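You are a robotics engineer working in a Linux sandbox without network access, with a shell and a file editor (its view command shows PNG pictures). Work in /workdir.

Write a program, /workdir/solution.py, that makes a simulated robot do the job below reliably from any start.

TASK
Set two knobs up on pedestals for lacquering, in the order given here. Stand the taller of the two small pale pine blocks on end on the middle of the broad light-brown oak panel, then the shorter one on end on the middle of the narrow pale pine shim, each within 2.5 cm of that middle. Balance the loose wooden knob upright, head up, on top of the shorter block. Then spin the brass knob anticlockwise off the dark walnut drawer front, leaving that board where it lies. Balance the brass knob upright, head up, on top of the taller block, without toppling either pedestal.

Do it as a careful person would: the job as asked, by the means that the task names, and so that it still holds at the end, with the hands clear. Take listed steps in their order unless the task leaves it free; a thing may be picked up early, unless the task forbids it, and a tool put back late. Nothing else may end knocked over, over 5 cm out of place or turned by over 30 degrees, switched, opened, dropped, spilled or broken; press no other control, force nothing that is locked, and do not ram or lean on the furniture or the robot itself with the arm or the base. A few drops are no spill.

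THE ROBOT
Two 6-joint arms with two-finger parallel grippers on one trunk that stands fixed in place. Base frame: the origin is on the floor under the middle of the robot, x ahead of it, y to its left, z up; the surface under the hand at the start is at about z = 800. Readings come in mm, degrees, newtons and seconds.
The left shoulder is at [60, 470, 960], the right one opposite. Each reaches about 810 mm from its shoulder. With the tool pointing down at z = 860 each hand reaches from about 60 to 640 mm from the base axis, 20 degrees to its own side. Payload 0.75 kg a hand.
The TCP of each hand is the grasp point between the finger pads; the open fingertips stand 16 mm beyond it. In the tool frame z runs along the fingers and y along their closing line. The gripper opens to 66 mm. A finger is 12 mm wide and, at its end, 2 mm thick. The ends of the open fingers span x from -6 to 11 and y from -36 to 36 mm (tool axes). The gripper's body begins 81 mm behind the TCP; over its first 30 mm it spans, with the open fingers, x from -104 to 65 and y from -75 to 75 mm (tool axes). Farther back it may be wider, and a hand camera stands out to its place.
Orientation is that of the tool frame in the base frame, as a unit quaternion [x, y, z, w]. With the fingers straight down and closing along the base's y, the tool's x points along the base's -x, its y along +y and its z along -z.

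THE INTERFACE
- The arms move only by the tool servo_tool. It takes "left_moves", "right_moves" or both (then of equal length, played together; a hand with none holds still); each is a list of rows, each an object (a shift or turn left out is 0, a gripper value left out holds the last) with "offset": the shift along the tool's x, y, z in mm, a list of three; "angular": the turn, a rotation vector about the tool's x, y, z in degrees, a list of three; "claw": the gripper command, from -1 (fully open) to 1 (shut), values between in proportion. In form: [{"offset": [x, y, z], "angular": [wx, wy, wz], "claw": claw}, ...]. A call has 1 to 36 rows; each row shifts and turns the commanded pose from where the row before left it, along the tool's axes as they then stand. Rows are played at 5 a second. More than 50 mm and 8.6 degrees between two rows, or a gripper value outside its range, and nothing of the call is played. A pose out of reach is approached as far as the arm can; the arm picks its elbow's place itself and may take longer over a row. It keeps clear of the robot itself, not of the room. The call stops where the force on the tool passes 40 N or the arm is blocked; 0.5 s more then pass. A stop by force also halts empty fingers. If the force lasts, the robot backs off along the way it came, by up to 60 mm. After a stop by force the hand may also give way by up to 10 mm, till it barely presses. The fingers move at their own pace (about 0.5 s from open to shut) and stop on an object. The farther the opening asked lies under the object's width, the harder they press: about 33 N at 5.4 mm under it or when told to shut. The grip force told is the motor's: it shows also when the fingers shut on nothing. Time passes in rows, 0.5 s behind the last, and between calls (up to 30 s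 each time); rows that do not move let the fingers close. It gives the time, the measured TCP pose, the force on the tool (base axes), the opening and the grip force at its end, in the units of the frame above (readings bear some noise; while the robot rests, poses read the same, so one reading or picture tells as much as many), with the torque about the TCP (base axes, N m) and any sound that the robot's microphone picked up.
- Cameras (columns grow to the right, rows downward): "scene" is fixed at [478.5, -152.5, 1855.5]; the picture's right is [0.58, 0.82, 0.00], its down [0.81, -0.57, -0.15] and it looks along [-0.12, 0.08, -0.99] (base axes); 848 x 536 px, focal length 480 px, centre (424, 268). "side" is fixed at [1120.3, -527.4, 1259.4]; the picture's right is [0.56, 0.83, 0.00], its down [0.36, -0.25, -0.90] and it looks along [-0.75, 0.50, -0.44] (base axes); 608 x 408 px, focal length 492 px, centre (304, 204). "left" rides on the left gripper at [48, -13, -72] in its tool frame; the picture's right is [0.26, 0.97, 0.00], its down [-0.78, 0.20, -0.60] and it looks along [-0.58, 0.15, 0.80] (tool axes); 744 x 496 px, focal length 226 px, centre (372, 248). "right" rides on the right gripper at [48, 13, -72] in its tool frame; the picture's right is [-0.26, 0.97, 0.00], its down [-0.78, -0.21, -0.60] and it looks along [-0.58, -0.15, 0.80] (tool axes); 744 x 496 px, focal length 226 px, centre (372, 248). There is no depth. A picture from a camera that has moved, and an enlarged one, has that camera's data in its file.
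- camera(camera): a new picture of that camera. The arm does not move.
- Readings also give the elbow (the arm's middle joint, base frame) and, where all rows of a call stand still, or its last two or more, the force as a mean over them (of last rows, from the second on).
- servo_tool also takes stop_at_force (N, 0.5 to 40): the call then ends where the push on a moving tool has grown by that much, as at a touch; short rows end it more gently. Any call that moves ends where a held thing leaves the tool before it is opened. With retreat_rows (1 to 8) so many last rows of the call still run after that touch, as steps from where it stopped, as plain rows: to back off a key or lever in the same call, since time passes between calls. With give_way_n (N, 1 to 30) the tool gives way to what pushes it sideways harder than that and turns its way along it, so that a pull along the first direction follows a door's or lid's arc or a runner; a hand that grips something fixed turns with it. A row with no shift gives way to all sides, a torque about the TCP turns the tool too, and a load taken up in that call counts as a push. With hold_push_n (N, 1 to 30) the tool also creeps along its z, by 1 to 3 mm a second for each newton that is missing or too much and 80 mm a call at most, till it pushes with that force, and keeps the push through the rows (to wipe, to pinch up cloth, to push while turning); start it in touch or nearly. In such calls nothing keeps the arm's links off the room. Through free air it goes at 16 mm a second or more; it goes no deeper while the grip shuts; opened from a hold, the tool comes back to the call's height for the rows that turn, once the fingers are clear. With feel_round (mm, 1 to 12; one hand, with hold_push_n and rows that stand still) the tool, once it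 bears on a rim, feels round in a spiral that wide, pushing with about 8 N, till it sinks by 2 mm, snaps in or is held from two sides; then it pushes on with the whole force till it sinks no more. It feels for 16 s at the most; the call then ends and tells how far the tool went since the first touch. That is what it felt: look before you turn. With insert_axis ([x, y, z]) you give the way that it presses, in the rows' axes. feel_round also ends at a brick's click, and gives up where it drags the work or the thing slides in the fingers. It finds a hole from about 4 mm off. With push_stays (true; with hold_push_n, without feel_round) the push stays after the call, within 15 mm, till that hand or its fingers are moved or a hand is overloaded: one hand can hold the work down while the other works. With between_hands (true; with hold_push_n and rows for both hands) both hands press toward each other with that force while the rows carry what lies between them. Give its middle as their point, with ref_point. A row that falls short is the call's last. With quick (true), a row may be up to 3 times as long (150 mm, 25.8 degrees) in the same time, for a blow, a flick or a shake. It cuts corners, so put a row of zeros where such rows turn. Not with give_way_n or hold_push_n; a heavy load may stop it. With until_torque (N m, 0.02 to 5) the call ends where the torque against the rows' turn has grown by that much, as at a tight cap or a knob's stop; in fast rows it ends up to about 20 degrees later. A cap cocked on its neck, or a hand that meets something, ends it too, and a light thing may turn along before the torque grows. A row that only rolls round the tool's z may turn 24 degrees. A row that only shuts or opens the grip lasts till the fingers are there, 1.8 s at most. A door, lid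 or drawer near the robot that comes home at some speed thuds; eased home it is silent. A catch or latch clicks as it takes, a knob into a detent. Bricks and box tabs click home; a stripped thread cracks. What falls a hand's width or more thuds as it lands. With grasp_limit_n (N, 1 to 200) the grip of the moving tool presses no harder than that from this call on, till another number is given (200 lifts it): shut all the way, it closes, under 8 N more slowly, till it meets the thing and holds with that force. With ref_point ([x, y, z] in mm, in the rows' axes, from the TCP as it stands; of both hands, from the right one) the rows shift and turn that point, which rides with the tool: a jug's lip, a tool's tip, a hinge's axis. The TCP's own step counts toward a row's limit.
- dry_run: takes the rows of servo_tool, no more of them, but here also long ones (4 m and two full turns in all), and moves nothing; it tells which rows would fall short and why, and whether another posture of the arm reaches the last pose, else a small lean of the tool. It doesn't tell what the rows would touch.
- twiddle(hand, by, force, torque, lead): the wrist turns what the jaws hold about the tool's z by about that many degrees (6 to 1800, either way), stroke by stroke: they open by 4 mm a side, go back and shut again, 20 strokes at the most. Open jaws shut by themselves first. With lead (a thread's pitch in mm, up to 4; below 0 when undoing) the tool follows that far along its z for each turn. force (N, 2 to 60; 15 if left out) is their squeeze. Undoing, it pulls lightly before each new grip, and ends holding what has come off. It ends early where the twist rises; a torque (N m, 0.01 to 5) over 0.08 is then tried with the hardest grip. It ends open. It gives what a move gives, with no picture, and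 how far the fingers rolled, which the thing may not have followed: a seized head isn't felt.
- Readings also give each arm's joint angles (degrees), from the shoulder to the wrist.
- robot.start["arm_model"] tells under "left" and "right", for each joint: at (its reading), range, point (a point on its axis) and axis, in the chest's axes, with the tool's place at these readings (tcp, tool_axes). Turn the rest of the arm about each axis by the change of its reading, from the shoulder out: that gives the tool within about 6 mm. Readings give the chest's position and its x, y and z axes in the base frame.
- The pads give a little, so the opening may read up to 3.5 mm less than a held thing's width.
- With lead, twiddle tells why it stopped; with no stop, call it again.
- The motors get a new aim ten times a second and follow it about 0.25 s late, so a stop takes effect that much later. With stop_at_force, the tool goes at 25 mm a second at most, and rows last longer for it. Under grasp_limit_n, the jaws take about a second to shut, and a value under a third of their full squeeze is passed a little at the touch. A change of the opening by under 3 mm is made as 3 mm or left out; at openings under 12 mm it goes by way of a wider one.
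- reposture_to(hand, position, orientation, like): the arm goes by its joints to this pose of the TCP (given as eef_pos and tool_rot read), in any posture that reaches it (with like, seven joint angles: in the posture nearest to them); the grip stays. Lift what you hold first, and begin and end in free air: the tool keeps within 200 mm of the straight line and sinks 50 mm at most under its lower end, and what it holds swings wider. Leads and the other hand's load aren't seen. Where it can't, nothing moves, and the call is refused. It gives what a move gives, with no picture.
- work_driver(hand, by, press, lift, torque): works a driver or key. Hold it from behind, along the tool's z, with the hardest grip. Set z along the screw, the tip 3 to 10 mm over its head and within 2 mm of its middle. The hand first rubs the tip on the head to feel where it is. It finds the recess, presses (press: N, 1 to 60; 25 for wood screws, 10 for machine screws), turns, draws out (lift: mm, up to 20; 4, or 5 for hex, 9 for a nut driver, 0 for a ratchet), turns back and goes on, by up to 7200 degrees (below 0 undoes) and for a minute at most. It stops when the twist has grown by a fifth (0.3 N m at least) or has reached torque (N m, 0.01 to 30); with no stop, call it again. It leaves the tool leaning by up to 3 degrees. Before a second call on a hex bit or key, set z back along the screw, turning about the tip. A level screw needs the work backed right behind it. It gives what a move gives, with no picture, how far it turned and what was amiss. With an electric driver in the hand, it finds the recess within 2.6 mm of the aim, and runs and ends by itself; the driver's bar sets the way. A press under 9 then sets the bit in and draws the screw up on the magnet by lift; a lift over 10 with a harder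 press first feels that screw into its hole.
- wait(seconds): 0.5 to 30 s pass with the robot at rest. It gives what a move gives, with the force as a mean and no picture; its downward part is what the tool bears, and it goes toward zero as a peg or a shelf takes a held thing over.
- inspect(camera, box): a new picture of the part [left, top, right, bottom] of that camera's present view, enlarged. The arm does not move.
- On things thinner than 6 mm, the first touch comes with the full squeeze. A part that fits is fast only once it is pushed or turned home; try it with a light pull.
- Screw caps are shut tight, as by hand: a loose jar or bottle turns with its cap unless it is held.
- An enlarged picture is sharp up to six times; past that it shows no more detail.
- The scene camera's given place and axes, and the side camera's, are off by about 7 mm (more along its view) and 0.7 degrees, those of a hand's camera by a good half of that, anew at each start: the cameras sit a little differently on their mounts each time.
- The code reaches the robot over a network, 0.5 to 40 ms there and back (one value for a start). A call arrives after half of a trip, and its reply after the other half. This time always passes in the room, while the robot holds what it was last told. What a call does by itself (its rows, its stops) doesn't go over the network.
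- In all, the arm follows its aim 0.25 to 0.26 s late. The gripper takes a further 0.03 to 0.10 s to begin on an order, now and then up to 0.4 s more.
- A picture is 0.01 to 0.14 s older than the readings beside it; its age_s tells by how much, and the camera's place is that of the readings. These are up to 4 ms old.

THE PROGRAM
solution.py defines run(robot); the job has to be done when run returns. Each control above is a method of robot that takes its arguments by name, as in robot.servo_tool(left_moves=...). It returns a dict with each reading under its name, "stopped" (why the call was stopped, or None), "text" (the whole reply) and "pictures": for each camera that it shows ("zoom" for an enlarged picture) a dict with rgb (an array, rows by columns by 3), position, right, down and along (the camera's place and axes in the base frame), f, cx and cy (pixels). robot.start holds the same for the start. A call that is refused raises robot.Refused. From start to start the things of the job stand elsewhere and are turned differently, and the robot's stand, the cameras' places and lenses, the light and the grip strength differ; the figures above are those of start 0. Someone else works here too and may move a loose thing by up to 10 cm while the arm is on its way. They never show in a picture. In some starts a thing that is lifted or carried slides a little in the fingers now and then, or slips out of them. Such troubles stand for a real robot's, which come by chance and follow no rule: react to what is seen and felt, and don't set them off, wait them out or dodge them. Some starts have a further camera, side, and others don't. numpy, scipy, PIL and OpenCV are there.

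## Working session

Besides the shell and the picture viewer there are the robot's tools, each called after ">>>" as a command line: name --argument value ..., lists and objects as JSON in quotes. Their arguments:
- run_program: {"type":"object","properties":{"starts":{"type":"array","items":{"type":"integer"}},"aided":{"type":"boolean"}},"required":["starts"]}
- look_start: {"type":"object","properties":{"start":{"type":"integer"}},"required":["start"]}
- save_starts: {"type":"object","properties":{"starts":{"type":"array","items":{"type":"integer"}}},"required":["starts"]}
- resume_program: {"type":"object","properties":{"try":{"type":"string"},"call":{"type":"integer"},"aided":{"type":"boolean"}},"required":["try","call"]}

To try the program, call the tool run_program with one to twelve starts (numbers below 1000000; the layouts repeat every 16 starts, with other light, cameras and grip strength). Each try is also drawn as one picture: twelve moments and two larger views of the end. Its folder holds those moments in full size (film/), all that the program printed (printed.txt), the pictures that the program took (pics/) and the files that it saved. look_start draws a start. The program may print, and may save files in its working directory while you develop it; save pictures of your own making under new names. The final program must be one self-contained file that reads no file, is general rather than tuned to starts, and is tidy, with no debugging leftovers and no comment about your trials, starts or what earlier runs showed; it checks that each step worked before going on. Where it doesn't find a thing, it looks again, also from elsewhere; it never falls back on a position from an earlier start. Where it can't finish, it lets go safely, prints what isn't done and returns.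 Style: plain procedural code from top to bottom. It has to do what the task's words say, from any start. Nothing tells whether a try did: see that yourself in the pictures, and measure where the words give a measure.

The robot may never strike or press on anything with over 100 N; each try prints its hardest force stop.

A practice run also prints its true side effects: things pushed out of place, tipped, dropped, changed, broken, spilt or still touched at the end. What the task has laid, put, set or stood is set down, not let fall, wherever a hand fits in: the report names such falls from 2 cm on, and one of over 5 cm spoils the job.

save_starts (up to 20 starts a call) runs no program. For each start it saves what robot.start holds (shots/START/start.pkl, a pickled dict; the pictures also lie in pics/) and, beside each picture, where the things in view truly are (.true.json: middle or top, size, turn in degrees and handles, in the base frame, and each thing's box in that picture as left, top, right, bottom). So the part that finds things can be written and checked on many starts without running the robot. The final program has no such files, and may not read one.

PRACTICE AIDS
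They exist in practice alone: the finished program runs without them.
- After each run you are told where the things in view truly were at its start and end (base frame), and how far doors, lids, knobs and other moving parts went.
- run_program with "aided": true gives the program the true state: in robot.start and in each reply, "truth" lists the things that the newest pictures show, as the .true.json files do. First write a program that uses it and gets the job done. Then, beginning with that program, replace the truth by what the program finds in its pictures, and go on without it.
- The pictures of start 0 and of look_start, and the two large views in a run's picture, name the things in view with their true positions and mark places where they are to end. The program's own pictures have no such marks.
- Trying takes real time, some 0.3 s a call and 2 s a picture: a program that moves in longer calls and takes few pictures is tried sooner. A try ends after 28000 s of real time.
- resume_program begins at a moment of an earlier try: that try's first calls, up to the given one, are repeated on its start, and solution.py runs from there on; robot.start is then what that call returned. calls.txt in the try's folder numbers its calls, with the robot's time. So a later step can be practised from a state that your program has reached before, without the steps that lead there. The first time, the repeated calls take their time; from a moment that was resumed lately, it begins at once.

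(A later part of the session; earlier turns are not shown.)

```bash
        close = enlarged(job, camera, view, spot)
        if close is None:
            continue
        seen += [sighting for name in missing for sighting in sightings(close, name, world)]
        chosen = {}
        for merit, name, frame in sorted(seen, key=lambda sighting: -sighting[0]):
            taken = any(norm(middle(name, frame) - middle(*other)) < 30
                        for other in {**found, **chosen}.items() if other[0] not in BOARDS)
            if merit > 0.65 and name not in chosen and not taken:
                chosen[name] = frame
    trace('pieces', [(n[:5], round(m, 2), f[:3, 3].round().tolist(), round(lean_of(f))) for m, n, f in sorted(seen, key=lambda s: -s[0]) if m > 0.5])
    found.update(chosen)


def survey(job):
    """With the arms out of the way, find all the things anew."""
    view = view_of(job.robot.camera(camera='scene')['pictures']['scene'])
    if job.scene is not None:
        view.camera = job.scene
    found = find_boards(job, view)
    job.scene = view.camera
    find_pieces(job, 'scene', view, found)
    for name, base in STEPS[2:]:
        if name in found and base in job.world and base not in found:
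            if stands_on({**job.world, **found}, name, base):
                found[base] = job.world[base]
    job.world = found


def stands_on(world, name, base):
    """Whether a thing stands upright near the middle of another's top."""
    if name not in world or base not in world:
        return False
    offset = world[name][:3, 3] - top(base, world[base])[:3, 3]
    return (max(lean_of(world[name]), lean_of(world[base])) < 10 and abs(offset[2]) < 5
            and norm(offset[:2]) < (18 if base in BOARDS else 10))


EOF
cat > p4_plan.py <<'EOF'
# ---------------------------------------------------------------- planning

def arm_of(start, hand):
    """The measures of an arm, and what is known of its hand."""
    model = start['arm_model'][hand]
    shoulder, elbow, wrist = np.array(model['point'])[[1, 3, 5]]
    arm = SimpleNamespace(hand=hand, shoulder=shoulder + start['chest position'],
                          upper=norm(elbow - shoulder), fore=norm(wrist - elbow),
                          palm=norm(model['tcp'] - wrist), error=np.eye(4), mount=None,
                          held=None, hold=None)
    take_readings(arm, start)
    arm.given_mount = inv(arm.read) @ view_of(start['pictures'][hand]).camera
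    return arm


def wrist_of(arm, tool):
    return tool[:3, 3] - arm.palm * tool[:3, 2]


def forearm(arm, wrist):
    """The forearm's orientation (z along it) with the wrist at a place and the elbow up."""
    line = wrist - arm.shoulder
    span = norm(line)
    cosine = (arm.fore ** 2 + span ** 2 - arm.upper ** 2) / (2 * arm.fore * span)
    slope = np.arccos(line[2] / span) + np.arccos(np.clip(cosine, -1, 1))
    return pose(axes='ZY', angles=(bearing(line), np.degrees(slope)))


def wrist_angles(arm, tool):
    """The forearm's roll, the wrist's bend and the hand's roll."""
    turn = forearm(arm, wrist_of(arm, tool)).T @ tool
    return np.array((bearing(turn[:2, 2]), lean_of(turn), bearing(turn[2, :2] * (-1, 1))))


def tool_at(spot, heading, tilt):
    """Fingers closing level, pointing down and by a tilt toward a heading."""
    return pose(spot, 'ZY', (heading, 180 - tilt))


def hover(tool):
    """A pose over a working pose from which the hand's camera sees the work."""
    return raised(tool, 30) @ pose((0, 0, -30))


def strain(arm, tool):
    """How awkward a pose is: a stretched or folded arm, a straight or wound-up wrist."""
    span = norm(wrist_of(arm, tool) - arm.shoulder)
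    roll, bend, twist = abs(wrist_angles(arm, tool))
    if not (190 < span < 588 and 16 < bend < 120 and max(roll, twist) < 155):
        return np.inf
    return ((max(0, span - 530) / 25) ** 2 + (max(0, 270 - span) / 50) ** 2
            + (max(0, 36 - bend) / 10) ** 2 + (max(0, bend - 100) / 15) ** 2
            + (roll / 130) ** 4 + (twist / 130) ** 4)


def hand_points():
    """Points on the open hand, in its own frame."""
    sections = np.vstack([np.linspace(TIP, WAIST, 5), np.linspace(WAIST, ROOT, 6)])
    one = np.vstack([block(np.linspace(*s[1:3], 4), OPEN / 2 + np.linspace(*s[3:], 3), s[:1])
                     for s in sections])
    body = block(np.linspace(-104, 65, 11), np.linspace(-75, 75, 11), (-81, -111))
    return np.vstack([one, one * (1, -1, 1), body, block((35, 62), (-25, 0, 25), (-62,))])


HAND = hand_points()


def clearance(points, things):
    """Roughly the least distance of some points from the table, the stand and the things."""
    least = points[:, 2].min() - TABLE
    for name, frame in {**things, 'stand': pose((-27, 0, TABLE))}.items():
        local = carry(inv(frame), points)
        local = local[(abs(local) < SHAPES[name].size * (0.5, 0.5, 1) + 50).all(1)]
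        for faces in SHAPES[name].faces:
            least = (local @ faces[:, :3].T + faces[:, 3]).max(1).min(initial=least)
    return least


def without(things, *names):
    return {name: frame for name, frame in things.items() if name not in names}


def cost(job, arm, tool, name):
    """How poor a pose is for taking or leaving a thing; infinite if it won't do."""
    awkward = max(strain(arm, tool), strain(arm, hover(tool)))
    if awkward == np.inf:
        return awkward
    room = clearance(carry(tool, HAND), without(job.world, name))
    return awkward + (max(0, 18 - room) / 6) ** 2 if room > 2 else np.inf


def grasps(name, frame):
    """Poses of the hand that take a thing, the fingers closing level."""
    shape = SHAPES[name]
    spot = carry(frame, (0, 0, shape.rim if shape.round else shape.size[2] - 10))
    headings = bearing(frame[:2, 0]) + np.arange(0, 360, 15 if shape.round else 90)
    return [tool_at(spot, heading, tilt) @ pose((-2, 0, -4))
            for heading in headings for tilt in range(0, 60, 5)]


def best_place(job, arm, name, hold, spots):
    """The best way to stand a thing that is held so on one of some spots: cost and tool pose."""
    up = hold[:3, 2]
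    level = nudge(np.r_[0, 0, 0, Rotation.align_vectors([(0, 0, 1)], [up])[0].as_rotvec(True)],
                  np.zeros(3))
    level = pose(angles=90 - bearing(level[:2, 1])) @ level @ pose(-hold[:3, 3])
    tools = [pose(spot, 'z', bearing(spot - arm.shoulder) + swing) @ level
             for spot in spots for swing in (0, -15, 15, -30, 30, -45, 45, -60, 60)]
    return min(((cost(job, arm, tool, name), tool) for tool in tools), key=lambda way: way[0])


def best_transfer(job, name, frame, spots):
    """The best way to take a thing to one of some spots: cost, arm, grasp and last tool pose."""
    best = (np.inf, None, None, None)
    for arm in job.arms:
        ends = {}
        for grasp in grasps(name, frame):
            total = cost(job, arm, grasp, name) + ((180 - lean_of(grasp)) / 45) ** 2
            if total < best[0]:
                hold = inv(grasp) @ frame
                key = tuple(hold[:3, 2].round(2))
                if key not in ends:
                    ends[key] = best_place(job, arm, name, hold, spots)
                if total + ends[key][0] < best[0]:
                    best = (total + ends[key][0], arm, grasp, ends[key][1])
    return best


def path(arm, start, end, shares):
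    """Poses on a straight line between two, the wrist's joints turning evenly."""
    first, last = wrist_angles(arm, start), wrist_angles(arm, end)
    poses = []
    for share in shares:
        wrist = (1 - share) * wrist_of(arm, start) + share * wrist_of(arm, end)
        tool = forearm(arm, wrist) @ pose(axes='ZYZ', angles=first + share * (last - first))
        tool[:3, 3] = (1 - share) * start[:3, 3] + share * end[:3, 3]
        poses.append(tool)
    return poses


EOF
cat > p5_move.py <<'EOF'
# ------------------------------------------------------------------ moving

def take_readings(arm, reply):
    arm.read = pose(reply[f'{arm.hand}_eef_pos'])
    arm.read[:3, :3] = Rotation.from_quat(reply[f'{arm.hand}_tool_rot']).as_matrix()
    arm.gap = reply[f'{arm.hand}_finger_gap']
    arm.force = np.array(reply[f'{arm.hand}_force'])


def true_tool(arm):
    return arm.read @ arm.error


def play(job, arm, rows, **options):
    """Play rows; a stop or an emptied hand is a setback."""
    for first in range(0, len(rows), 36):
        reply = job.robot.servo_tool(**{f'{arm.hand}_moves': rows[first:first + 36]}, **options)
        take_readings(arm, reply)
        if arm.held and arm.gap < 8:
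            name, arm.held = arm.held, None
            raise Setback(f'the {name} slipped out of the fingers')
        if reply['stopped']:
            raise Setback(f'the {arm.hand} arm was stopped: {reply["stopped"]}')


def row(step):
    return {'offset': step[:3, 3].tolist(), 'angular': turn_of(step).tolist()}


def move(job, arm, goal, pace=30.0):
    """Move the true tool straight to a pose, easing in and out; pace is in mm a row."""
    start, end = arm.read, goal @ inv(arm.error)
    whole = inv(start) @ end
    count = int(max(norm(whole[:3, 3]) / pace, norm(turn_of(whole)) / 6)) + 1
    while True:
        shares = 0.5 - 0.5 * np.cos(np.linspace(0, np.pi, count + 1))
        if norm(whole[:3, 3]) < 80 and norm(turn_of(whole)) < 15:
            step = np.r_[whole[:3, 3], turn_of(whole)]
            poses = [nudge(share * step, np.zeros(3)) for share in shares]
        else:
            poses = path(arm, start, end, shares)
        rows = [row(inv(a) @ b) for a, b in zip(poses, poses[1:])]
        if all(norm(r['offset']) <= pace and norm(r['angular']) <= 8 for r in rows):
            break
        count += 1
    play(job, arm, rows + [{}])
    trace('move', arm.hand, len(rows), goal[:3, 3], 'miss', (true_tool(arm) - goal)[:3, 3], turn_of(inv(goal) @ true_tool(arm)), 'F', arm.force, 'gap', arm.gap)


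def travel(job, arm, goal):
    """Go to a pose, rising on the way as far as is needed to pass over everything."""
    points = HAND
    if arm.held:
        points = np.vstack([points, carry(arm.hold, SHAPES[arm.held].edges[::8, 0])])
    things = without(job.world, arm.held)
    start = true_tool(arm)
    shares = np.linspace(0, 1, 8 + int(apart(start, goal) / 20))
    for height in np.arange(min(start[2, 3], goal[2, 3]), TABLE + 320, 10):
        first, last = (raised(tool, max(0, height - tool[2, 3])) for tool in (start, goal))
        if all(clearance(carry(tool, points), things) > 28
               for tool in path(arm, first, last, shares)):
            break
    if first[2, 3] > start[2, 3]:
        move(job, arm, first)
    move(job, arm, last, 30 if arm.held else 45)
    if last[2, 3] > goal[2, 3]:
        move(job, arm, goal)


def park(job, arm):
    side = SIDES[arm.hand]
    goal = tool_at((300, side * 560, TABLE + 230), side * 10, 0)
    if norm((true_tool(arm) - goal)[:3, 3]) > 40:
        travel(job, arm, goal)


def grip(job, arm, gap, **options):
    play(job, arm, [{'claw': float(np.clip(1 - 2 * gap / OPEN, -1, 1))}, {}], **options)


# ------------------------------------------------------ looking from the hand

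def hand_view(job, arm):
    view = view_of(job.robot.camera(camera=arm.hand)['pictures'][arm.hand], arm.grey)
    arm.read = view.camera @ inv(arm.given_mount)
    return view


def find_mount(job, arm):
    """Find how the hand's camera sits on its mount, by the open fingers in its picture."""
    side = SIDES[arm.hand]
    for heading in (-40, -70, -10):
        move(job, arm, tool_at((400, side * 220, TABLE + 220), side * heading, 0), 45)
        view = view_of(job.robot.camera(camera=arm.hand)['pictures'][arm.hand])
        view.camera = arm.given_mount = inv(arm.read) @ view.camera
        motion, _, shares = fit(view, fingers(np.eye(4), arm.gap, ['finger']),
                                fingers(pose((0, 0, 2)), arm.gap, ['knuckle']),
                                view.camera[:3, 3], loose(4, 0.3))
        arm.mount, arm.grey = inv(motion) @ view.camera, view.grey
        trace('mount', arm.hand, (arm.mount - arm.given_mount)[:3, 3], shares)
        if min(shares.values()) > 0.7:
            return


def look(job, arm, target, spread):
    """Find where the hand truly is with respect to a thing, and how it holds its load."""
    view = hand_view(job, arm)
    riders = fingers(np.eye(4), arm.gap)
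    if arm.held:
        view.camera = arm.mount
        _, fitted, shares = fit(view, {arm.held: arm.hold}, riders, np.zeros(3),
                                np.array((3, 1, 3, 3, 7, 3.0)))
        trace('hold', shares, fitted[arm.held][:3, 3], 'moved', (fitted[arm.held] - arm.hold)[:3, 3], turn_of(fitted[arm.held] @ inv(arm.hold)))
        if shares[arm.held] > 0.5:
            arm.hold = fitted[arm.held]
        riders[arm.held] = arm.hold
    tool = true_tool(arm)
    view.camera = tool @ arm.mount
    things = without(job.world, arm.held)
    motion, fitted, shares = fit(view, things, {name: tool @ at for name, at in riders.items()},
                            tool[:3, 3], spread,
                            dict.fromkeys(without(things, target), sliding(1.5, 0.7)))
    show(view, {**fitted, **{name: tool @ at for name, at in riders.items()}})
    error = inv(arm.read) @ inv(motion) @ tool
    trace('look', target, error[:3, 3], turn_of(error), {n[:5]: round(float(s), 2) for n, s in shares.items() if s})
    if shares[target] < 0.55:
        raise Setback(f'the {target} is not where it was')
    arm.error = error


def settle(job, arm, goal):
    """Move to a nearby pose, making up for the joints' friction by the readings."""
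    for _ in range(5):
        miss = inv(true_tool(arm)) @ goal
        if norm(miss[:3, 3]) < 1.3 and norm(turn_of(miss)) < 1.5:
            return
        move(job, arm, goal, 8)


EOF
cat > p6_job.py <<'EOF'
# ---------------------------------------------------------------- handling

def reach_for(job, arm, name, grasp):
    """Bring the open fingers round a thing, looking at it on the way."""
    travel(job, arm, hover(grasp))
    look(job, arm, name, loose(9, 4))
    move(job, arm, raised(grasp, 32), 15)
    look(job, arm, name, loose(3, 1.5))
    settle(job, arm, raised(grasp, 22))
    for _ in range(3):
        settle(job, arm, grasp)
        look(job, arm, name, loose(2, 1))
        if norm((true_tool(arm) - grasp)[:3, 3]) < 1.8:
            break


def close_on(job, arm, name):
    hold = inv(true_tool(arm)) @ job.world[name]
    grip(job, arm, 0, grasp_limit_n=25)
    trace('closed', arm.gap)
    if abs(arm.gap - SHAPES[name].size[1]) > 8:
        raise Setback(f'the fingers missed the {name}')
    arm.held, arm.hold = name, hold


def upright(arm, tool, spot):
    """The tool pose near a given one at which the held thing stands upright on a spot."""
    up = (tool @ arm.hold)[:3, 2]
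    goal = np.eye(4)
    goal[:3, :3] = Rotation.align_vectors([(0, 0, 1)], [up])[0].as_matrix() @ tool[:3, :3]
    return pose(spot) @ goal @ pose(-arm.hold[:3, 3])


def set_down(job, arm, base, spot, tool):
    name = arm.held
    travel(job, arm, hover(tool))
    look(job, arm, base, loose(9, 4))
    for height in (20, 8, 4):
        settle(job, arm, raised(upright(arm, tool, spot), height))
        look(job, arm, base, loose(2.5, 1.2))
    for _ in range(6):
        move(job, arm, raised(true_tool(arm), -1.5))
        look(job, arm, base, loose(1.5, 1))
        trace('foot', (true_tool(arm) @ arm.hold)[:3, 3] - spot, lean_of(true_tool(arm) @ arm.hold))
    stood = true_tool(arm) @ arm.hold
    job.world[name] = resting(name, (*stood[:2, 3], spot[2]), bearing(stood[:2, 0]))
    arm.held = None
    grip(job, arm, arm.gap + 8)
    grip(job, arm, OPEN)
    move(job, arm, hover(true_tool(arm)), 10)
    look(job, arm, name, loose(3, 1.5))


def transfer(job, name, base):
    spot = top(base, job.world[base])[:3, 3]
    total, arm, grasp, tool = best_transfer(job, name, job.world[name], [spot])
    trace('plan', name, total, arm.hand, 180 - lean_of(grasp), wrist_angles(arm, grasp), wrist_angles(arm, tool))
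    reach_for(job, arm, name, grasp)
    close_on(job, arm, name)
    move(job, arm, raised(true_tool(arm), 35), 10)
    set_down(job, arm, base, spot, tool)
    park(job, arm)


def unscrew(job):
    name = 'brass knob'
    spot = carry(job.world[name], (0, 0, SHAPES[name].rim + 4))
    arm = min(job.arms, key=lambda arm: norm(spot - arm.shoulder))
    grasp = tool_at(spot, bearing(spot - arm.shoulder), 0)
    reach_for(job, arm, name, grasp)
    for _ in range(6):
        reply = job.robot.twiddle(hand=arm.hand, by=-360, lead=-1)
        print(reply['text'])
        take_readings(arm, reply)
        job.robot.camera(camera=arm.hand)
        if arm.gap < 36:
            break
    move(job, arm, raised(true_tool(arm), 35), 10)
    job.robot.camera(camera=arm.hand)


def run(robot):
    job = SimpleNamespace(robot=robot, world={}, scene=None,
                          arms=[arm_of(robot.start, hand) for hand in SIDES])
    for arm in job.arms:
        find_mount(job, arm)
        park(job, arm)
    survey(job)
    for name, base in STEPS[:3]:
        transfer(job, name, base)
        survey(job)
    unscrew(job)
EOF
cat > hooks.py <<'EOF'


# ---- development hooks
import pickle as _pickle, time as _time, traceback as _tb
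_LOG = []
_SHOW = []
def _fmt(a):
    if isinstance(a, np.ndarray): return '[' + ' '.join(f'{v:.1f}' for v in a.ravel()) + ']'
    if isinstance(a, (float, np.floating)): return f'{a:.2f}'.rstrip('0').rstrip('.')
    if isinstance(a, dict): return '{' + ' '.join(f'{k}:{_fmt(v)}' for k, v in a.items()) + '}'
    if isinstance(a, (list, tuple)): return '(' + ' '.join(_fmt(v) for v in a) + ')'
    return str(a)
def trace(*a): print(f'#{len(_LOG)}', *[_fmt(x) for x in a])
def show(view, things): pass
class _Rec:
    def __init__(s, r): s.r = r; s.start = r.start; s.Refused = r.Refused
    def __getattr__(s, n):
        def f(**k):
            try: r = getattr(s.r, n)(**k)
            except s.Refused as e:
                _LOG.append((n, k, str(e))); trace('REFUSED', n, e); raise
            _LOG.append((n, k, r))
            odd = [l for l in r['text'].split('\n') if not l.startswith(('time_s', 'left_', 'right_', 'chest', 'left joints', 'right joints', 'taken')) and 'of its own' not in l]
            if odd or r['stopped']: trace('TEXT', n, r.get('time_s'), odd, r['stopped'])
            return r
        return f
_run = run
def run(robot):
    t = _time.time()
    try: _run(_Rec(robot))
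    except Exception: print(_tb.format_exc())
    finally:
        _pickle.dump((robot.start, _LOG), open('log.pkl', 'wb'))
        print('\n' * 3000 + f'real {_time.time() - t:.0f} cpu {_time.process_time():.0f}')
EOF
cat > build.sh <<'EOF'
#!/bin/sh
cd /workdir/dev; cat p[0-9]_*.py hooks.py > sol.py; cp sol.py ../solution.py
EOF
chmod +x build.sh; ./build.sh
cat > util.py <<'EOF'
import sys,pickle,json,glob,time; sys.path.insert(0,'/workdir/my')
from mont import mont
import sol; from sol import *
NM={'oak panel':'panel','pine shim':'shim','large oak knob':'wooden knob','walnut drawer front':'drawer front','brass knob':'brass knob'}
def truth(L):
    o={}
    for t in L:
        n=NM.get(t['name'])
        if t['name']=='pine block':n='tall block' if max(t['size'])>60 else 'short block'
        if n:o[n]=pose([*t['centre'][:2],t['foot_top_z'][0]],'z',t['yaw'])
    return o
def shot(s):
    d=pickle.load(open(f'/workdir/shots/{s}/start.pkl','rb'));L=[]
    for f in glob.glob(f'/workdir/shots/{s}/pics/*.true.json'):L+=json.load(open(f))['things']
    return d,truth(L)
def draw(view,things,col=(0,255,0),im=None):
    im=np.clip(view.sharp*1.3,0,255).astype(np.uint8) if im is None else im
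    for n,f in things.items():
        P=outline(view,n,f,things,300)[0];im[cells(view,project(view,P))]=col
    return im
EOF
cat > t8.py <<'EOF'
from util import *
class Fake:
    def __init__(s,d):s.d=d
    def camera(s,camera):return s.d
    def inspect(s,camera,box):
        p=dict(s.d['pictures'][camera]);H,W=p['rgb'].shape[:2];k=W/(box[2]-box[0])
        p['rgb']=cv2.resize(p['rgb'][box[1]:box[3],box[0]:box[2]],None,fx=k,fy=k,interpolation=cv2.INTER_CUBIC);p['f']*=k;p['cx']=(p['cx']-box[0])*k;p['cy']=(p['cy']-box[1])*k
        return {'pictures':{'zoom':p}}
M=pickle.load(open('mounts.pkl','rb'))
for s in range(16):
    d,th=shot(s);job=SimpleNamespace(robot=Fake(d),world={},scene=None,arms=[arm_of(d,h) for h in SIDES])
    if s<2:
        t=time.time();survey(job);trace(time.time()-t,{n:(f-th[n])[:3,3] for n,f in job.world.items()})
        for arm in job.arms:
            view=view_of(d['pictures'][arm.hand]);view.camera=arm.given_mount
            motion, _, shares = fit(view, fingers(np.eye(4), arm.gap, ['finger']),fingers(pose((0, 0, 2)), arm.gap, ['knuckle']),view.camera[:3, 3], loose(4, 0.3))
            trace((inv(motion)@view.camera-M[s,arm.hand])[:3,3],shares,wrist_angles(arm,arm.read),d[arm.hand+'_joint angles'])
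    job.world=th;t=time.time();o=[]
    for name,base in STEPS:
        spot=top(base,th[base])[:3,3]
        total, arm, grasp, tool = best_transfer(job, name, job.world[name], [spot])
        o+=[(total,arm.hand[0],round(180-lean_of(grasp)),round(wrist_angles(arm,grasp)[1]),round(wrist_angles(arm,tool)[1]),round(norm(wrist_of(arm,tool)-arm.shoulder))) if arm else None]
        th[name]=pose(spot)
    trace(s,o,time.time()-t)
EOF
python3 t8.py
```

```text
#0 board drawer front 0.82
#0 board panel 0.95
#0 board shim 0.93
#0 pieces ()
#0 6.25 {drawer front:[-3.6 -4.7 0.0] panel:[-4.1 -4.3 0.0] shim:[-4.1 -5.2 0.0]}
#0 [-0.3 -0.3 0.1] {finger 1:0.93 finger -1:0.89} [0.1 92.0 -51.7] (51.7 15.6 0 73 0 92.2 51.6)
#0 [-0.0 -0.1 -0.0] {finger 1:0.95 finger -1:0.97} [-0.1 92.5 50.1] (50.1 6.4 0 81.7 -0.1 92.6 50)
#0 0 ((0.03 r 5 44 64 503) (4.62 l 45 38 27 564) (4.52 l 50 65 29 561) (2.15 r 10 58 63 495)) 0.37
#0 board drawer front 0.85
#0 board panel 0.99
#0 board shim 1
#0 pieces ((brass 0.73 (413 -124 820) 0) (tall  0.59 (492 -346 800) 0) (short 0.56 (429 83 800) 0) (short 0.56 (429 83 800) 0))
#0 7.14 {drawer front:[-6.8 -3.6 0.0] panel:[-7.4 -5.3 0.0] shim:[-6.4 -4.5 0.0] brass knob:[-7.0 -3.9 0.0]}
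#0 [0.1 0.3 -0.3] {finger 1:0.92 finger -1:0.98} [0.0 103.5 -61.2] (61.3 23.9 0 53.4 0 103.5 61.2)
#0 [-0.2 0.3 -0.3] {finger 1:0.96 finger -1:0.98} [0.1 96.1 31.0] (31.1 3.3 0 81.2 0.1 96.3 30.9)
#0 1 ((1.41 r 35 62 37 543) (1.65 r 40 35 39 532) (8.67 l 55 52 26 587) (3.51 r 40 40 37 538)) 0.33
#0 2 ((4.05 r 45 46 29 561) (3.74 l 45 49 31 559) (3.87 l 45 49 30 557) (5.55 r 50 54 30 558)) 0.36
#0 3 ((0.95 r 25 55 46 527) (4.55 l 45 59 31 562) (4.3 l 45 52 30 560) (2.84 r 30 40 52 532)) 0.38
#0 4 ((1.35 r 35 38 38 546) (0.14 l 15 35 54 523) (0.96 l 20 36 57 523) (3.73 r 50 63 38 532)) 0.37
#0 5 ((0 r 0 48 63 450) (4.1 l 45 47 32 566) (4.25 l 50 64 28 556) (1.75 r 0 68 68 459)) 0.33
#0 6 ((0.69 r 25 52 47 532) (1.95 l 40 39 33 547) (2.61 l 40 41 34 547) (3.09 r 30 37 46 526)) 0.36
#0 7 ((1.02 r 30 47 42 536) (2.77 l 40 85 33 547) (2.53 l 40 41 34 547) (3.21 r 35 35 41 531)) 0.37
#0 8 ((0.02 r 5 49 65 506) (0.79 l 20 56 51 537) (1.12 l 25 36 50 530) (2 r 5 60 70 515)) 0.35
#0 9 ((1.85 r 40 48 35 545) (1.1 l 25 49 46 540) (1.55 l 30 40 43 530) (3.89 r 45 48 31 536)) 0.36
#0 10 ((1.69 r 40 46 34 539) (2.88 l 40 67 33 546) (2.55 l 40 42 33 545) (3.6 r 50 59 39 536)) 0.38
#0 11 ((0.16 r 15 41 58 527) (3.43 l 40 61 33 562) (3.73 l 45 52 34 558) (2.68 r 20 48 60 527)) 0.38
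#0 12 ((2.2 r 35 42 39 552) (1.72 l 35 60 34 540) (2.02 l 40 37 35 535) (3.7 r 40 39 39 547)) 0.37
#0 13 ((0.17 r 15 40 55 512) (0.84 l 20 48 51 537) (1.2 l 25 37 50 530) (2.47 r 15 44 61 523)) 0.35
#0 14 ((0.43 r 20 38 53 535) (0.15 l 10 39 61 528) (0.8 l 15 36 59 520) (2.79 r 25 37 52 528)) 0.37
#0 15 ((3.28 r 40 52 34 557) (3.54 l 45 86 30 557) (4.13 l 45 52 29 555) (4.2 r 55 65 38 548)) 0.36
```

>>> run_program --starts '[0,5]'

```text
start 0: the program ran to its end; ended at 18 s after 15 calls; force stops 0; side effects: none; picture: runs/004_start0/film.png
truly, at the start (base frame, mm): pine block middle [282.0, -327.0, 835.0], turned -104.0 degrees; oak panel middle [548.0, -342.0, 808.0], turned -98.0 degrees; pine block middle [363.0, 182.0, 825.0], turned 95.0 degrees; pine shim middle [683.0, 138.0, 807.0], turned 56.0 degrees; large oak knob middle [452.0, 206.0, 820.0], turned 59.0 degrees; walnut drawer front middle [370.0, -20.0, 810.0], turned -90.0 degrees; brass knob middle [370.0, -20.0, 836.0], turned -90.0 degrees; sanding sleeve middle [447.0, -500.0, 820.0], turned 10.0 degrees
truly, at the end (base frame, mm): pine block middle [282.0, -327.0, 835.0], turned -104.0 degrees; oak panel middle [548.0, -342.0, 808.0], turned -98.0 degrees; pine block middle [363.0, 182.0, 825.0], turned 95.0 degrees; pine shim middle [683.0, 138.0, 807.0], turned 56.0 degrees; large oak knob middle [452.0, 206.0, 820.0], turned 59.0 degrees; walnut drawer front middle [370.0, -20.0, 810.0], turned -90.0 degrees; brass knob middle [370.0, -20.0, 836.0], turned -90.0 degrees; sanding sleeve middle [424.0, -628.0, 820.0], turned 35.0 degrees; sanding sleeve middle [447.0, -500.0, 820.0], turned 10.0 degrees

































































































































































































































































































































































































































































































































































































































































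




















































































































































































































































































































































































































































































































































































































































































































































































































































































































































































































































































































































































































































































































































































































































































































































































































































































































































































































































































































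real 42 cpu 7

start 5: the program ran to its end; ended at 137 s after 134 calls; force stops 0; side effects: none; picture: runs/004_start5/film.png
truly, at the start (base frame, mm): pine block middle [286.0, -327.0, 835.0], turned -44.0 degrees; oak panel middle [478.0, -363.0, 808.0], turned 103.0 degrees; pine block middle [327.0, 127.0, 825.0], turned 164.0 degrees; pine shim middle [671.0, 127.0, 807.0], turned 13.0 degrees; large oak knob middle [433.0, 197.0, 820.0], turned -63.0 degrees; walnut drawer front middle [370.0, -70.0, 810.0], turned -90.0 degrees; brass knob middle [370.0, -70.0, 836.0], turned -90.0 degrees
truly, at the end (base frame, mm): pine block middle [479.0, -362.0, 851.0], turned -75.0 degrees; oak panel middle [478.0, -363.0, 808.0], turned 103.0 degrees; pine block middle [680.0, 133.0, 839.0], turned -105.0 degrees; pine shim middle [671.0, 127.0, 807.0], turned 13.0 degrees; large oak knob middle [433.0, 197.0, 820.0], turned -63.0 degrees; walnut drawer front middle [370.0, -70.0, 810.0], turned -90.0 degrees; brass knob middle [370.0, -70.0, 836.0], turned -90.0 degrees; sanding sleeve middle [447.0, -550.0, 820.0], turned 10.0 degrees; sanding sleeve middle [424.0, -678.0, 820.0], turned 35.0 degrees; filler tin middle [1062.0, -35.0, 880.0], turned -55.0 degrees; filler tin lid middle [1062.0, -35.0, 963.0], turned -55.0 degrees










































































































































































































































































































































































































































































































































































































































































































































































































































































































































































































































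









































































































































































































































































































































































































































































































































































































































































































































































































































































































































































































































































































































































































































































































































































































































































































































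real 294 cpu 18
```

```bash
cd /workdir; grep -v '^$' runs/004_start0/printed.txt | cut -c1-260; grep -v '^$' runs/004_start5/printed.txt | cut -c1-220 | sed -n '11,200p' | sed 's/ gap / g/; s/move //'
```

```text
#1 move left 8 [400.0 220.0 1020.0] miss [0.8 -2.3 -7.7] [0.4 1.0 -0.1] F [15.7 -12.7 5.4] gap 65.9
#2 mount left [2.0 -1.5 -9.5] {finger 1:0.92 finger -1:0.93}
#3 move left 13 [300.0 560.0 1030.0] miss [0.5 2.4 -1.7] [1.8 0.2 0.1] F [3.0 0.0 -3.3] gap 65.9
#4 move right 8 [400.0 -220.0 1020.0] miss [-2.5 -0.9 3.5] [-0.2 -0.2 0.0] F [-11.2 -7.2 -2.7] gap 65.9
#5 mount right [-4.6 -0.4 3.2] {finger 1:0.9 finger -1:0.94}
#6 move right 13 [300.0 -560.0 1030.0] miss [3.8 1.7 -7.5] [-0.9 1.1 -0.1] F [11.3 -3.8 5.3] gap 65.9
#7 board drawer front 0.82
#7 board panel 0.95
#7 board shim 0.93
#15 pieces ((woode 1 (447 202 800) 0) (brass 1 (365 -24 820) 0) (short 0.74 (358 178 800) 0) (woode 0.54 (446 206 840) 177))
Traceback (most recent call last):
  File "solution.py", line 952, in run
    try: _run(_Rec(robot))
         ~~~~^^^^^^^^^^^^^
  File "solution.py", line 920, in run
    transfer(job, name, base)
    ~~~~~~~~^^^^^^^^^^^^^^^^^
  File "solution.py", line 886, in transfer
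    total, arm, grasp, tool = best_transfer(job, name, job.world[name], [spot])
                                                       ~~~~~~~~~^^^^^^
KeyError: 'tall block'
real 42 cpu 7
#12 plan tall block 0 right 0 [0.0 48.3 -13.3] [0.0 62.5 0.0]
#13 right 12 [285.4 -328.5 924.0] miss [-7.3 -5.0 1.5] [0.8 0.6 0.3] F [-8.6 -7.3 -0.9] g65.9
#14 look tall block [3.3 -0.2 -2.2] [0.8 -0.4 -3.0] {drawe:1 panel:0.97 shim:0.98 brass:1 tall :1}
#15 right 4 [285.4 -328.5 896.0] miss [4.8 4.1 2.9] [0.5 -0.6 -0.6] F [-2.9 -0.8 4.4] g65.9
#16 look tall block [3.0 -0.2 -1.8] [0.7 -0.4 -3.1] {drawe:1 panel:0.95 shim:0.98 brass:1 tall :1}
#17 right 2 [285.4 -328.5 886.0] miss [0.9 1.6 0.7] [-0.0 -0.7 0.1] F [2.4 2.9 7.4] g65.9
#18 right 1 [285.4 -328.5 886.0] miss [-0.7 0.6 -1.3] [-0.2 0.1 0.1] F [-2.9 -0.2 1.1] g65.9
#19 right 1 [285.4 -328.5 886.0] miss [-0.9 -0.5 -1.2] [-0.3 0.3 0.1] F [-6.6 -1.4 0.4] g65.9
#20 right 1 [285.4 -328.5 886.0] miss [-0.6 -1.9 -1.3] [0.1 0.5 -0.1] F [-4.8 -3.3 -2.4] g65.9
#21 right 1 [285.4 -328.5 886.0] miss [-0.5 -1.6 -1.1] [0.1 0.5 -0.1] F [-4.3 -5.1 -3.4] g65.9
#22 right 4 [285.4 -328.5 864.0] miss [4.1 3.3 4.1] [0.3 -0.9 0.4] F [4.2 -0.2 6.8] g65.9
#23 right 1 [285.4 -328.5 864.0] miss [-1.6 0.2 0.4] [-0.2 -0.0 -0.2] F [2.6 2.6 6.3] g65.9
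#24 right 1 [285.4 -328.5 864.0] miss [-0.9 -1.0 -0.0] [-0.2 -0.2 -0.2] F [-0.3 1.6 5.7] g65.9
#25 right 1 [285.4 -328.5 864.0] miss [-0.9 -2.5 -2.5] [0.1 0.4 0.4] F [-6.8 -5.8 1.0] g65.9
#26 right 1 [285.4 -328.5 864.0] miss [0.2 -1.5 -1.4] [0.1 0.4 0.2] F [-9.3 -7.2 -1.2] g65.9
#27 look tall block [3.3 -0.2 -1.7] [0.6 -0.4 -3.2] {drawe:0.96 panel:0.97 shim:0.92 brass:1 tall :1}
#28 right 1 [285.4 -328.5 864.0] miss [-0.6 0.0 -1.4] [-0.1 0.3 -0.5] F [-3.5 -3.2 0.8] g65.9
#29 right 1 [285.4 -328.5 864.0] miss [-1.0 1.3 -1.2] [-0.5 0.1 -0.1] F [-2.8 -1.3 -3.6] g65.9
#30 right 1 [285.4 -328.5 864.0] miss [0.1 -0.3 -1.0] [-0.1 0.3 -0.2] F [-3.2 -1.5 -5.4] g65.9
#31 look tall block [3.2 -0.0 -1.8] [0.6 -0.4 -3.1] {drawe:0.96 panel:0.98 shim:1 brass:1 tall :0.98}
#32 closed 34
#33 right 6 [286.3 -328.4 898.4] miss [-1.4 0.6 -3.7] [-0.2 0.4 -0.0] F [-0.3 -1.2 -10.4] g34
#34 right 11 [478.2 -366.6 940.0] miss [-0.5 1.9 9.6] [-0.4 -0.9 -0.2] F [-17.1 -3.4 -4.6] g34
#35 hold {tall block:0.99} [1.6 -0.4 65.1] moved [0.1 -0.4 2.0] [-0.4 1.4 0.2]
#35 look panel [2.9 -2.9 -1.6] [0.9 -0.7 -3.0] {drawe:0.99 panel:0.99}
#36 right 10 [476.4 -366.2 901.1] miss [4.2 -1.9 4.0] [-0.2 -0.7 0.5] F [3.8 -1.1 5.6] g34
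#37 right 1 [476.4 -366.2 901.1] miss [0.2 -0.0 -0.0] [-0.1 -0.1 -0.1] F [3.1 0.0 5.0] g34
#38 hold {tall block:0.97} [1.6 -0.1 65.1] moved [0.0 0.2 -0.0] [-0.2 -0.0 -0.1]
#38 look panel [2.8 -2.0 -1.5] [1.2 -0.7 -3.1] {drawe:0.97 panel:1}
#39 right 2 [476.4 -366.2 889.1] miss [-1.7 0.6 1.0] [0.1 0.3 -0.3] F [3.4 0.7 5.6] g34
#40 right 1 [476.4 -366.2 889.1] miss [-0.4 0.9 -1.6] [0.0 0.0 -0.0] F [0.3 0.2 4.3] g34
#41 right 1 [476.4 -366.2 889.1] miss [-0.4 0.8 -1.8] [0.1 0.0 0.1] F [0.3 0.3 2.2] g34
#42 right 1 [476.4 -366.2 889.1] miss [-0.2 0.2 -1.7] [0.1 0.0 0.1] F [-3.8 0.2 1.5] g34
#43 right 1 [476.4 -366.2 889.1] miss [-0.0 -1.1 -2.0] [-0.2 -0.0 0.1] F [-6.0 0.0 -1.0] g34
#44 hold {tall block:0.96} [1.7 0.1 65.0] moved [0.1 0.3 -0.1] [-0.2 -0.0 -0.1]
#44 look panel [3.1 -1.7 -1.4] [1.4 -0.7 -3.2] {drawe:0.97 panel:0.99}
#45 right 1 [476.5 -366.2 885.0] miss [-0.4 -1.1 2.1] [-0.3 0.1 0.0] F [-0.7 0.5 1.9] g34
#46 right 1 [476.5 -366.2 885.0] miss [-0.6 -1.9 -0.3] [-0.1 0.5 -0.1] F [-13.4 -3.7 -1.1] g34
#47 right 1 [476.5 -366.2 885.0] miss [1.3 -0.5 -0.6] [0.1 -0.2 0.0] F [-5.7 -2.7 1.2] g34
#48 right 1 [476.5 -366.2 885.0] miss [1.4 0.2 -0.4] [0.2 -0.3 0.0] F [4.0 -0.7 2.4] g34
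#49 right 1 [476.5 -366.2 885.0] miss [0.0 0.1 -0.5] [0.1 0.2 0.0] F [-6.2 -1.9 -1.2] g34
#50 hold {tall block:0.96} [1.7 0.2 65.0] moved [-0.0 0.0 0.0] [-0.0 0.0 -0.0]
#50 look panel [2.7 -1.8 -1.5] [1.4 -0.7 -3.2] {drawe:0.97 panel:0.98}
#51 right 1 [476.8 -365.9 883.2] miss [0.0 -0.1 1.4] [-0.1 -0.0 0.0] F [4.7 1.8 3.2] g34
#52 hold {tall block:0.98} [1.7 0.1 65.0] moved [-0.0 -0.0 -0.0] [0.0 -0.0 0.0]
#52 look panel [2.7 -1.5 -1.4] [1.4 -0.7 -3.2] {drawe:0.97 panel:0.98}
#52 foot [0.0 0.3 3.6] 0.29
#53 right 1 [476.7 -365.6 883.1] miss [0.3 0.3 1.1] [-0.1 -0.0 0.0] F [2.6 -0.3 4.7] g34
#54 hold {tall block:0.97} [1.7 0.2 65.0] moved [-0.0 0.0 0.0] [-0.0 0.0 0.0]
#54 look panel [2.6 -1.5 -1.3] [1.4 -0.6 -3.2] {drawe:0.99 panel:0.98}
#54 foot [0.2 0.8 3.3] 0.26
#55 right 1 [476.8 -365.2 882.8] miss [0.6 0.2 1.0] [-0.0 -0.2 0.1] F [5.0 1.3 5.1] g34
#56 hold {tall block:0.96} [1.7 0.1 65.0] moved [0.0 -0.0 -0.0] [0.0 -0.0 -0.0]
#56 look panel [2.7 -1.7 -1.3] [1.4 -0.7 -3.2] {drawe:1 panel:0.99}
#56 foot [0.9 1.0 3.0] 0.2
#57 right 1 [477.2 -365.1 882.5] miss [0.4 -0.1 1.0] [-0.2 -0.1 0.1] F [2.4 0.4 4.9] g34
#58 hold {tall block:0.97} [1.7 0.1 65.0] moved [0.0 0.0 -0.0] [-0.0 -0.0 0.0]
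#58 look panel [2.6 -1.7 -1.3] [1.4 -0.7 -3.2] {drawe:0.97 panel:0.99}
#58 foot [1.3 1.1 2.7] 0.24
#59 right 1 [477.5 -365.0 882.2] miss [0.5 0.3 0.4] [-0.1 -0.1 0.1] F [3.6 -0.5 5.8] g34
#60 hold {tall block:0.95} [1.7 0.2 64.9] moved [0.0 0.1 -0.0] [-0.0 -0.0 -0.0]
#60 look panel [2.9 -1.4 -1.6] [1.4 -0.6 -3.2] {drawe:0.97 panel:1}
#60 foot [1.7 1.5 1.8] 0.29
#61 right 1 [477.9 -364.7 881.3] miss [-0.4 0.0 -0.4] [-0.1 -0.0 0.1] F [3.7 -0.1 6.4] g34
#62 hold {tall block:0.95} [1.7 0.2 64.9] moved [-0.0 -0.0 0.0] [0.0 -0.0 -0.0]
#62 look panel [2.6 -1.6 -1.7] [1.4 -0.7 -3.2] {drawe:0.99 panel:1}
#62 foot [1.3 1.5 -0.1] 0.35
#65 right 10 [476.4 -364.2 940.4] miss [-3.0 -1.1 -17.9] [-0.1 2.2 -0.2] F [-0.7 0.1 -8.4] g65.9
#66 look tall block [2.2 -2.8 -1.7] [0.9 -0.5 -3.0] {drawe:0.98 panel:0.99 tall :1}
#67 right 1 [473.7 -366.2 932.5] miss [-0.3 -0.3 -0.1] [-0.1 0.0 -0.0] F [-1.7 0.6 -9.5] g65.9
#68 right 10 [300.0 -560.0 1030.0] miss [3.3 -0.0 3.7] [-1.2 -1.7 0.1] F [12.6 -3.3 2.8] g65.9
#69 board drawer front 1
#69 board panel 0.99
#69 board shim 1
#76 pieces ((woode 1 (435 197 800) 0) (brass 0.95 (371 -71 820) 0) (brass 0.95 (371 -71 820) 0) (short 0.69 (329 127 800) 0) (tall  0.61 (478 -364 816) 0) (brass 0.51 (366 -73 853) 177))
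#76 plan short block 4.41 left 45 [-65.6 47.8 122.2] [24.9 32.6 -34.9]
#77 left 26 [334.9 148.7 895.5] miss [-0.1 7.3 -1.0] [-0.4 1.2 -0.2] F [-9.4 7.6 1.9] g65.9
#78 look short block [3.8 -3.8 3.5] [1.7 2.2 5.6] {drawe:0.87 brass:0.9 short:0.98}
#79 left 4 [329.0 128.4 876.2] miss [0.1 -1.6 0.8] [-0.0 -0.0 0.6] F [-8.9 8.5 3.4] g65.9
#80 look short block [3.6 -5.0 3.9] [1.6 2.3 5.7] {drawe:0.85 brass:0.92 short:0.99}
#81 left 2 [329.0 128.4 866.2] miss [1.1 -3.7 2.1] [-0.4 0.1 0.2] F [-2.2 2.2 5.7] g65.9
#82 left 1 [329.0 128.4 866.2] miss [2.5 -1.2 1.4] [-0.1 -0.3 0.3] F [-1.3 -1.1 4.8] g65.9
#83 left 1 [329.0 128.4 866.2] miss [-0.1 0.6 -1.9] [-0.1 0.1 -0.3] F [4.4 -2.1 3.0] g65.9
#84 left 1 [329.0 128.4 866.2] miss [-0.5 0.9 -2.3] [0.0 0.2 -0.6] F [-0.3 1.8 1.2] g65.9
#85 left 1 [329.0 128.4 866.2] miss [-1.9 0.5 -1.7] [0.4 -0.0 -0.1] F [-4.3 1.5 0.7] g65.9
#86 left 4 [329.0 128.4 844.2] miss [-0.3 -1.4 5.7] [0.4 -0.4 0.6] F [-2.6 2.2 5.4] g65.9
#87 left 1 [329.0 128.4 844.2] miss [1.6 -1.2 1.0] [-0.5 -0.1 0.5] F [1.5 -1.4 6.4] g65.9
#88 left 1 [329.0 128.4 844.2] miss [0.6 0.1 -1.8] [-0.3 0.1 -0.3] F [-2.3 -0.9 3.6] g65.9
#89 left 1 [329.0 128.4 844.2] miss [-0.1 0.7 -2.1] [-0.0 0.1 -0.7] F [1.6 -3.4 0.6] g65.9
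#90 left 1 [329.0 128.4 844.2] miss [-1.5 1.0 -2.2] [0.2 0.2 -0.3] F [1.2 -1.4 0.2] g65.9
#91 look short block [3.7 -5.3 4.2] [1.6 2.1 5.7] {drawe:0.82 brass:0.94 short:0.95}
#92 left 1 [329.0 128.4 844.2] miss [-2.9 0.8 -2.7] [0.6 0.1 -0.5] F [-2.3 3.6 -0.8] g65.9
#93 left 1 [329.0 128.4 844.2] miss [-1.4 -0.4 -2.3] [0.2 0.2 -0.2] F [-3.6 5.4 -2.5] g65.9
#94 left 1 [329.0 128.4 844.2] miss [-0.4 -0.6 -1.5] [0.0 0.1 0.4] F [-4.2 0.6 -4.3] g65.9
#95 left 1 [329.0 128.4 844.2] miss [-0.4 0.4 -1.8] [0.3 0.3 -0.2] F [-3.8 1.2 -6.7] g65.9
#96 left 1 [329.0 128.4 844.2] miss [0.6 -0.2 -0.7] [0.0 0.1 0.1] F [-2.7 1.1 -6.0] g65.9
#97 look short block [3.7 -5.5 4.4] [1.7 2.1 5.7] {drawe:0.93 brass:0.95 short:0.93}
#98 closed 34
#99 left 6 [330.1 127.7 878.9] miss [-1.6 1.7 -3.4] [0.4 0.2 -0.4] F [-0.7 -0.3 -9.6] g34
#100 left 1 [328.4 129.4 895.4] miss [1.3 -0.9 -0.5] [0.0 0.0 0.1] F [-0.9 -0.4 -9.2] g34
#101 left 21 [651.4 130.5 909.5] miss [-0.1 0.7 19.5] [0.2 -1.0 -0.7] F [-17.5 11.9 0.6] g34
#102 hold {short block:0.73} [29.0 0.3 32.4] moved [0.4 0.8 0.2] [-0.6 0.2 0.0]
#102 look shim [3.7 -19.3 -7.4] [-3.7 -1.7 8.5] {shim:0.92}
#103 left 14 [671.0 125.6 877.4] miss [1.6 -1.7 0.4] [0.2 0.0 -0.3] F [-23.7 12.7 0.4] g34
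#104 left 1 [671.0 125.6 877.4] miss [0.2 0.4 -4.9] [-0.2 0.4 0.3] F [11.1 -6.7 2.8] g34
#105 left 1 [671.0 125.6 877.4] miss [-0.7 -0.2 -5.8] [0.1 0.5 0.0] F [13.3 -8.9 0.4] g34
#106 left 1 [671.0 125.6 877.4] miss [-0.2 1.6 -8.3] [-0.4 0.3 -0.1] F [18.6 -10.1 -2.2] g34
#107 left 2 [671.0 125.6 877.4] miss [-2.5 1.5 -10.0] [-0.1 1.2 0.3] F [7.6 -4.3 -6.1] g34
#108 hold {short block:0.79} [29.1 0.2 32.3] moved [0.1 -0.1 -0.1] [0.2 0.1 -0.0]
#108 look shim [6.8 -17.1 -7.0] [-4.3 0.5 8.7] {shim:0.96}
#109 left 1 [671.0 125.6 865.4] miss [4.4 0.1 7.1] [-0.0 -0.5 -0.1] F [22.5 -12.8 -3.3] g34
#110 left 2 [671.0 125.6 865.4] miss [-0.7 1.3 -3.5] [-0.1 -0.3 0.0] F [24.6 -14.3 -5.3] g34
#111 left 1 [671.0 125.6 865.4] miss [-0.8 -0.2 0.4] [0.1 0.3 -0.2] F [-4.5 3.5 -6.6] g34
#112 hold {short block:0.73} [32.7 0.9 38.6] moved [3.7 0.7 6.3] [-0.5 -2.8 0.9]
#112 look shim [6.4 -15.2 -6.2] [-2.6 -1.2 8.1] {shim:0.99}
#113 left 1 [671.6 125.7 868.6] miss [3.1 -1.6 25.7] [0.5 -2.0 -0.2] F [-24.7 15.1 -0.6] g34
#114 left 6 [671.6 125.7 868.6] miss [-0.2 -1.5 0.3] [-0.3 0.0 0.1] F [-22.3 13.9 1.2] g34
#115 left 1 [671.6 125.7 868.6] miss [-0.3 -2.5 -0.2] [0.6 0.2 -0.0] F [1.1 -2.4 3.2] g34
#116 left 1 [671.6 125.7 868.6] miss [0.1 0.0 -2.7] [-0.0 0.2 0.1] F [9.4 -6.9 2.6] g34
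#117 left 1 [671.6 125.7 868.6] miss [0.9 1.8 -3.3] [-0.6 0.2 -0.2] F [11.8 -6.3 0.0] g34
#118 hold {short block:0.74} [33.3 0.8 37.3] moved [0.6 -0.1 -1.2] [-1.2 2.0 -2.5]
#118 look shim [5.9 -13.0 -5.6] [-2.6 -1.0 7.2] {shim:0.96}
#119 left 1 [672.7 129.6 862.7] miss [0.9 -0.3 1.9] [-0.1 -0.0 0.0] F [12.0 -5.8 2.3] g34
#120 hold {short block:0.82} [33.4 0.9 37.1] moved [0.1 0.1 -0.3] [-0.2 0.4 -0.2]
#120 look shim [4.7 -12.5 -5.0] [-2.8 -1.6 7.4] {shim:0.99}
#120 foot [1.3 4.5 0.3] 2.39
#121 left 1 [674.2 129.8 862.7] miss [1.0 -0.2 2.0] [-0.1 0.0 0.0] F [9.1 -5.9 3.1] g34
#122 hold {short block:0.81} [33.4 1.2 37.2] moved [-0.1 0.3 0.2] [-1.1 -0.3 -1.2]
#122 look shim [3.7 -12.1 -4.1] [-2.7 -1.1 7.4] {shim:0.99}
#122 foot [3.0 4.9 0.1] 2.55
#123 left 1 [675.9 130.0 862.6] miss [0.4 -0.3 1.1] [-0.2 -0.1 -0.1] F [10.0 -6.7 2.2] g34
#124 hold {short block:0.76} [33.1 1.3 37.9] moved [-0.2 0.1 0.6] [0.0 -0.9 0.3]
#124 look shim [3.7 -12.0 -4.2] [-2.7 -1.3 7.4] {shim:1}
#124 foot [3.6 5.1 -1.2] 1.49
#125 left 1 [675.8 130.3 861.6] miss [0.3 -0.1 0.7] [0.0 -0.0 -0.1] F [9.9 -5.8 2.2] g34
#126 hold {short block:0.76} [32.8 1.1 38.6] moved [-0.3 -0.2 0.7] [0.2 -1.2 -0.2]
#126 look shim [3.7 -11.8 -3.8] [-2.6 -1.1 7.3] {shim:1}
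#126 foot [4.2 4.8 -3.0] 1.34
#127 left 1 [675.9 130.4 860.1] miss [0.6 -0.2 1.2] [-0.1 0.0 0.1] F [11.8 -6.1 3.9] g34
#128 hold {short block:0.68} [32.4 1.6 39.2] moved [-0.4 0.5 0.6] [-0.1 -0.7 1.2]
#128 look shim [3.2 -11.8 -3.7] [-2.6 -0.9 7.3] {shim:0.99}
#128 foot [5.3 5.2 -3.9] 0.66
#129 left 1 [676.2 130.4 859.5] miss [1.2 -0.3 1.6] [-0.1 -0.4 0.3] F [19.1 -11.7 4.1] g34
#130 hold {short block:0.65} [28.6 0.4 45.0] moved [-3.8 -1.3 5.8] [2.4 -9.5 1.9]
#130 look shim [2.6 -11.5 -3.4] [-2.4 -0.9 7.2] {shim:0.99}
#130 foot [13.1 2.4 -5.8] 10.59
#133 left 9 [656.0 135.9 908.3] miss [2.6 2.6 -19.3] [-0.4 1.1 0.0] F [23.3 -13.7 -4.4] g65.9
#134 look short block [-1.8 -11.9 0.2] [-2.8 0.2 7.5] {shim:1 short:0.45}
Traceback (most recent call last):
  File "solution.py", line 952, in run
    try: _run(_Rec(robot))
         ~~~~^^^^^^^^^^^^^
  File "solution.py", line 920, in run
    transfer(job, name, base)
    ~~~~~~~~^^^^^^^^^^^^^^^^^
  File "solution.py", line 891, in transfer
    set_down(job, arm, base, spot, tool)
    ~~~~~~~~^^^^^^^^^^^^^^^^^^^^^^^^^^^^
  File "solution.py", line 881, in set_down
    look(job, arm, name, loose(3, 1.5))
    ~~~~^^^^^^^^^^^^^^^^^^^^^^^^^^^^^^^
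  File "solution.py", line 818, in look
    raise Setback(f'the {target} is not where it was')
<run_path>.Setback: the short block is not where it was
real 294 cpu 18
```

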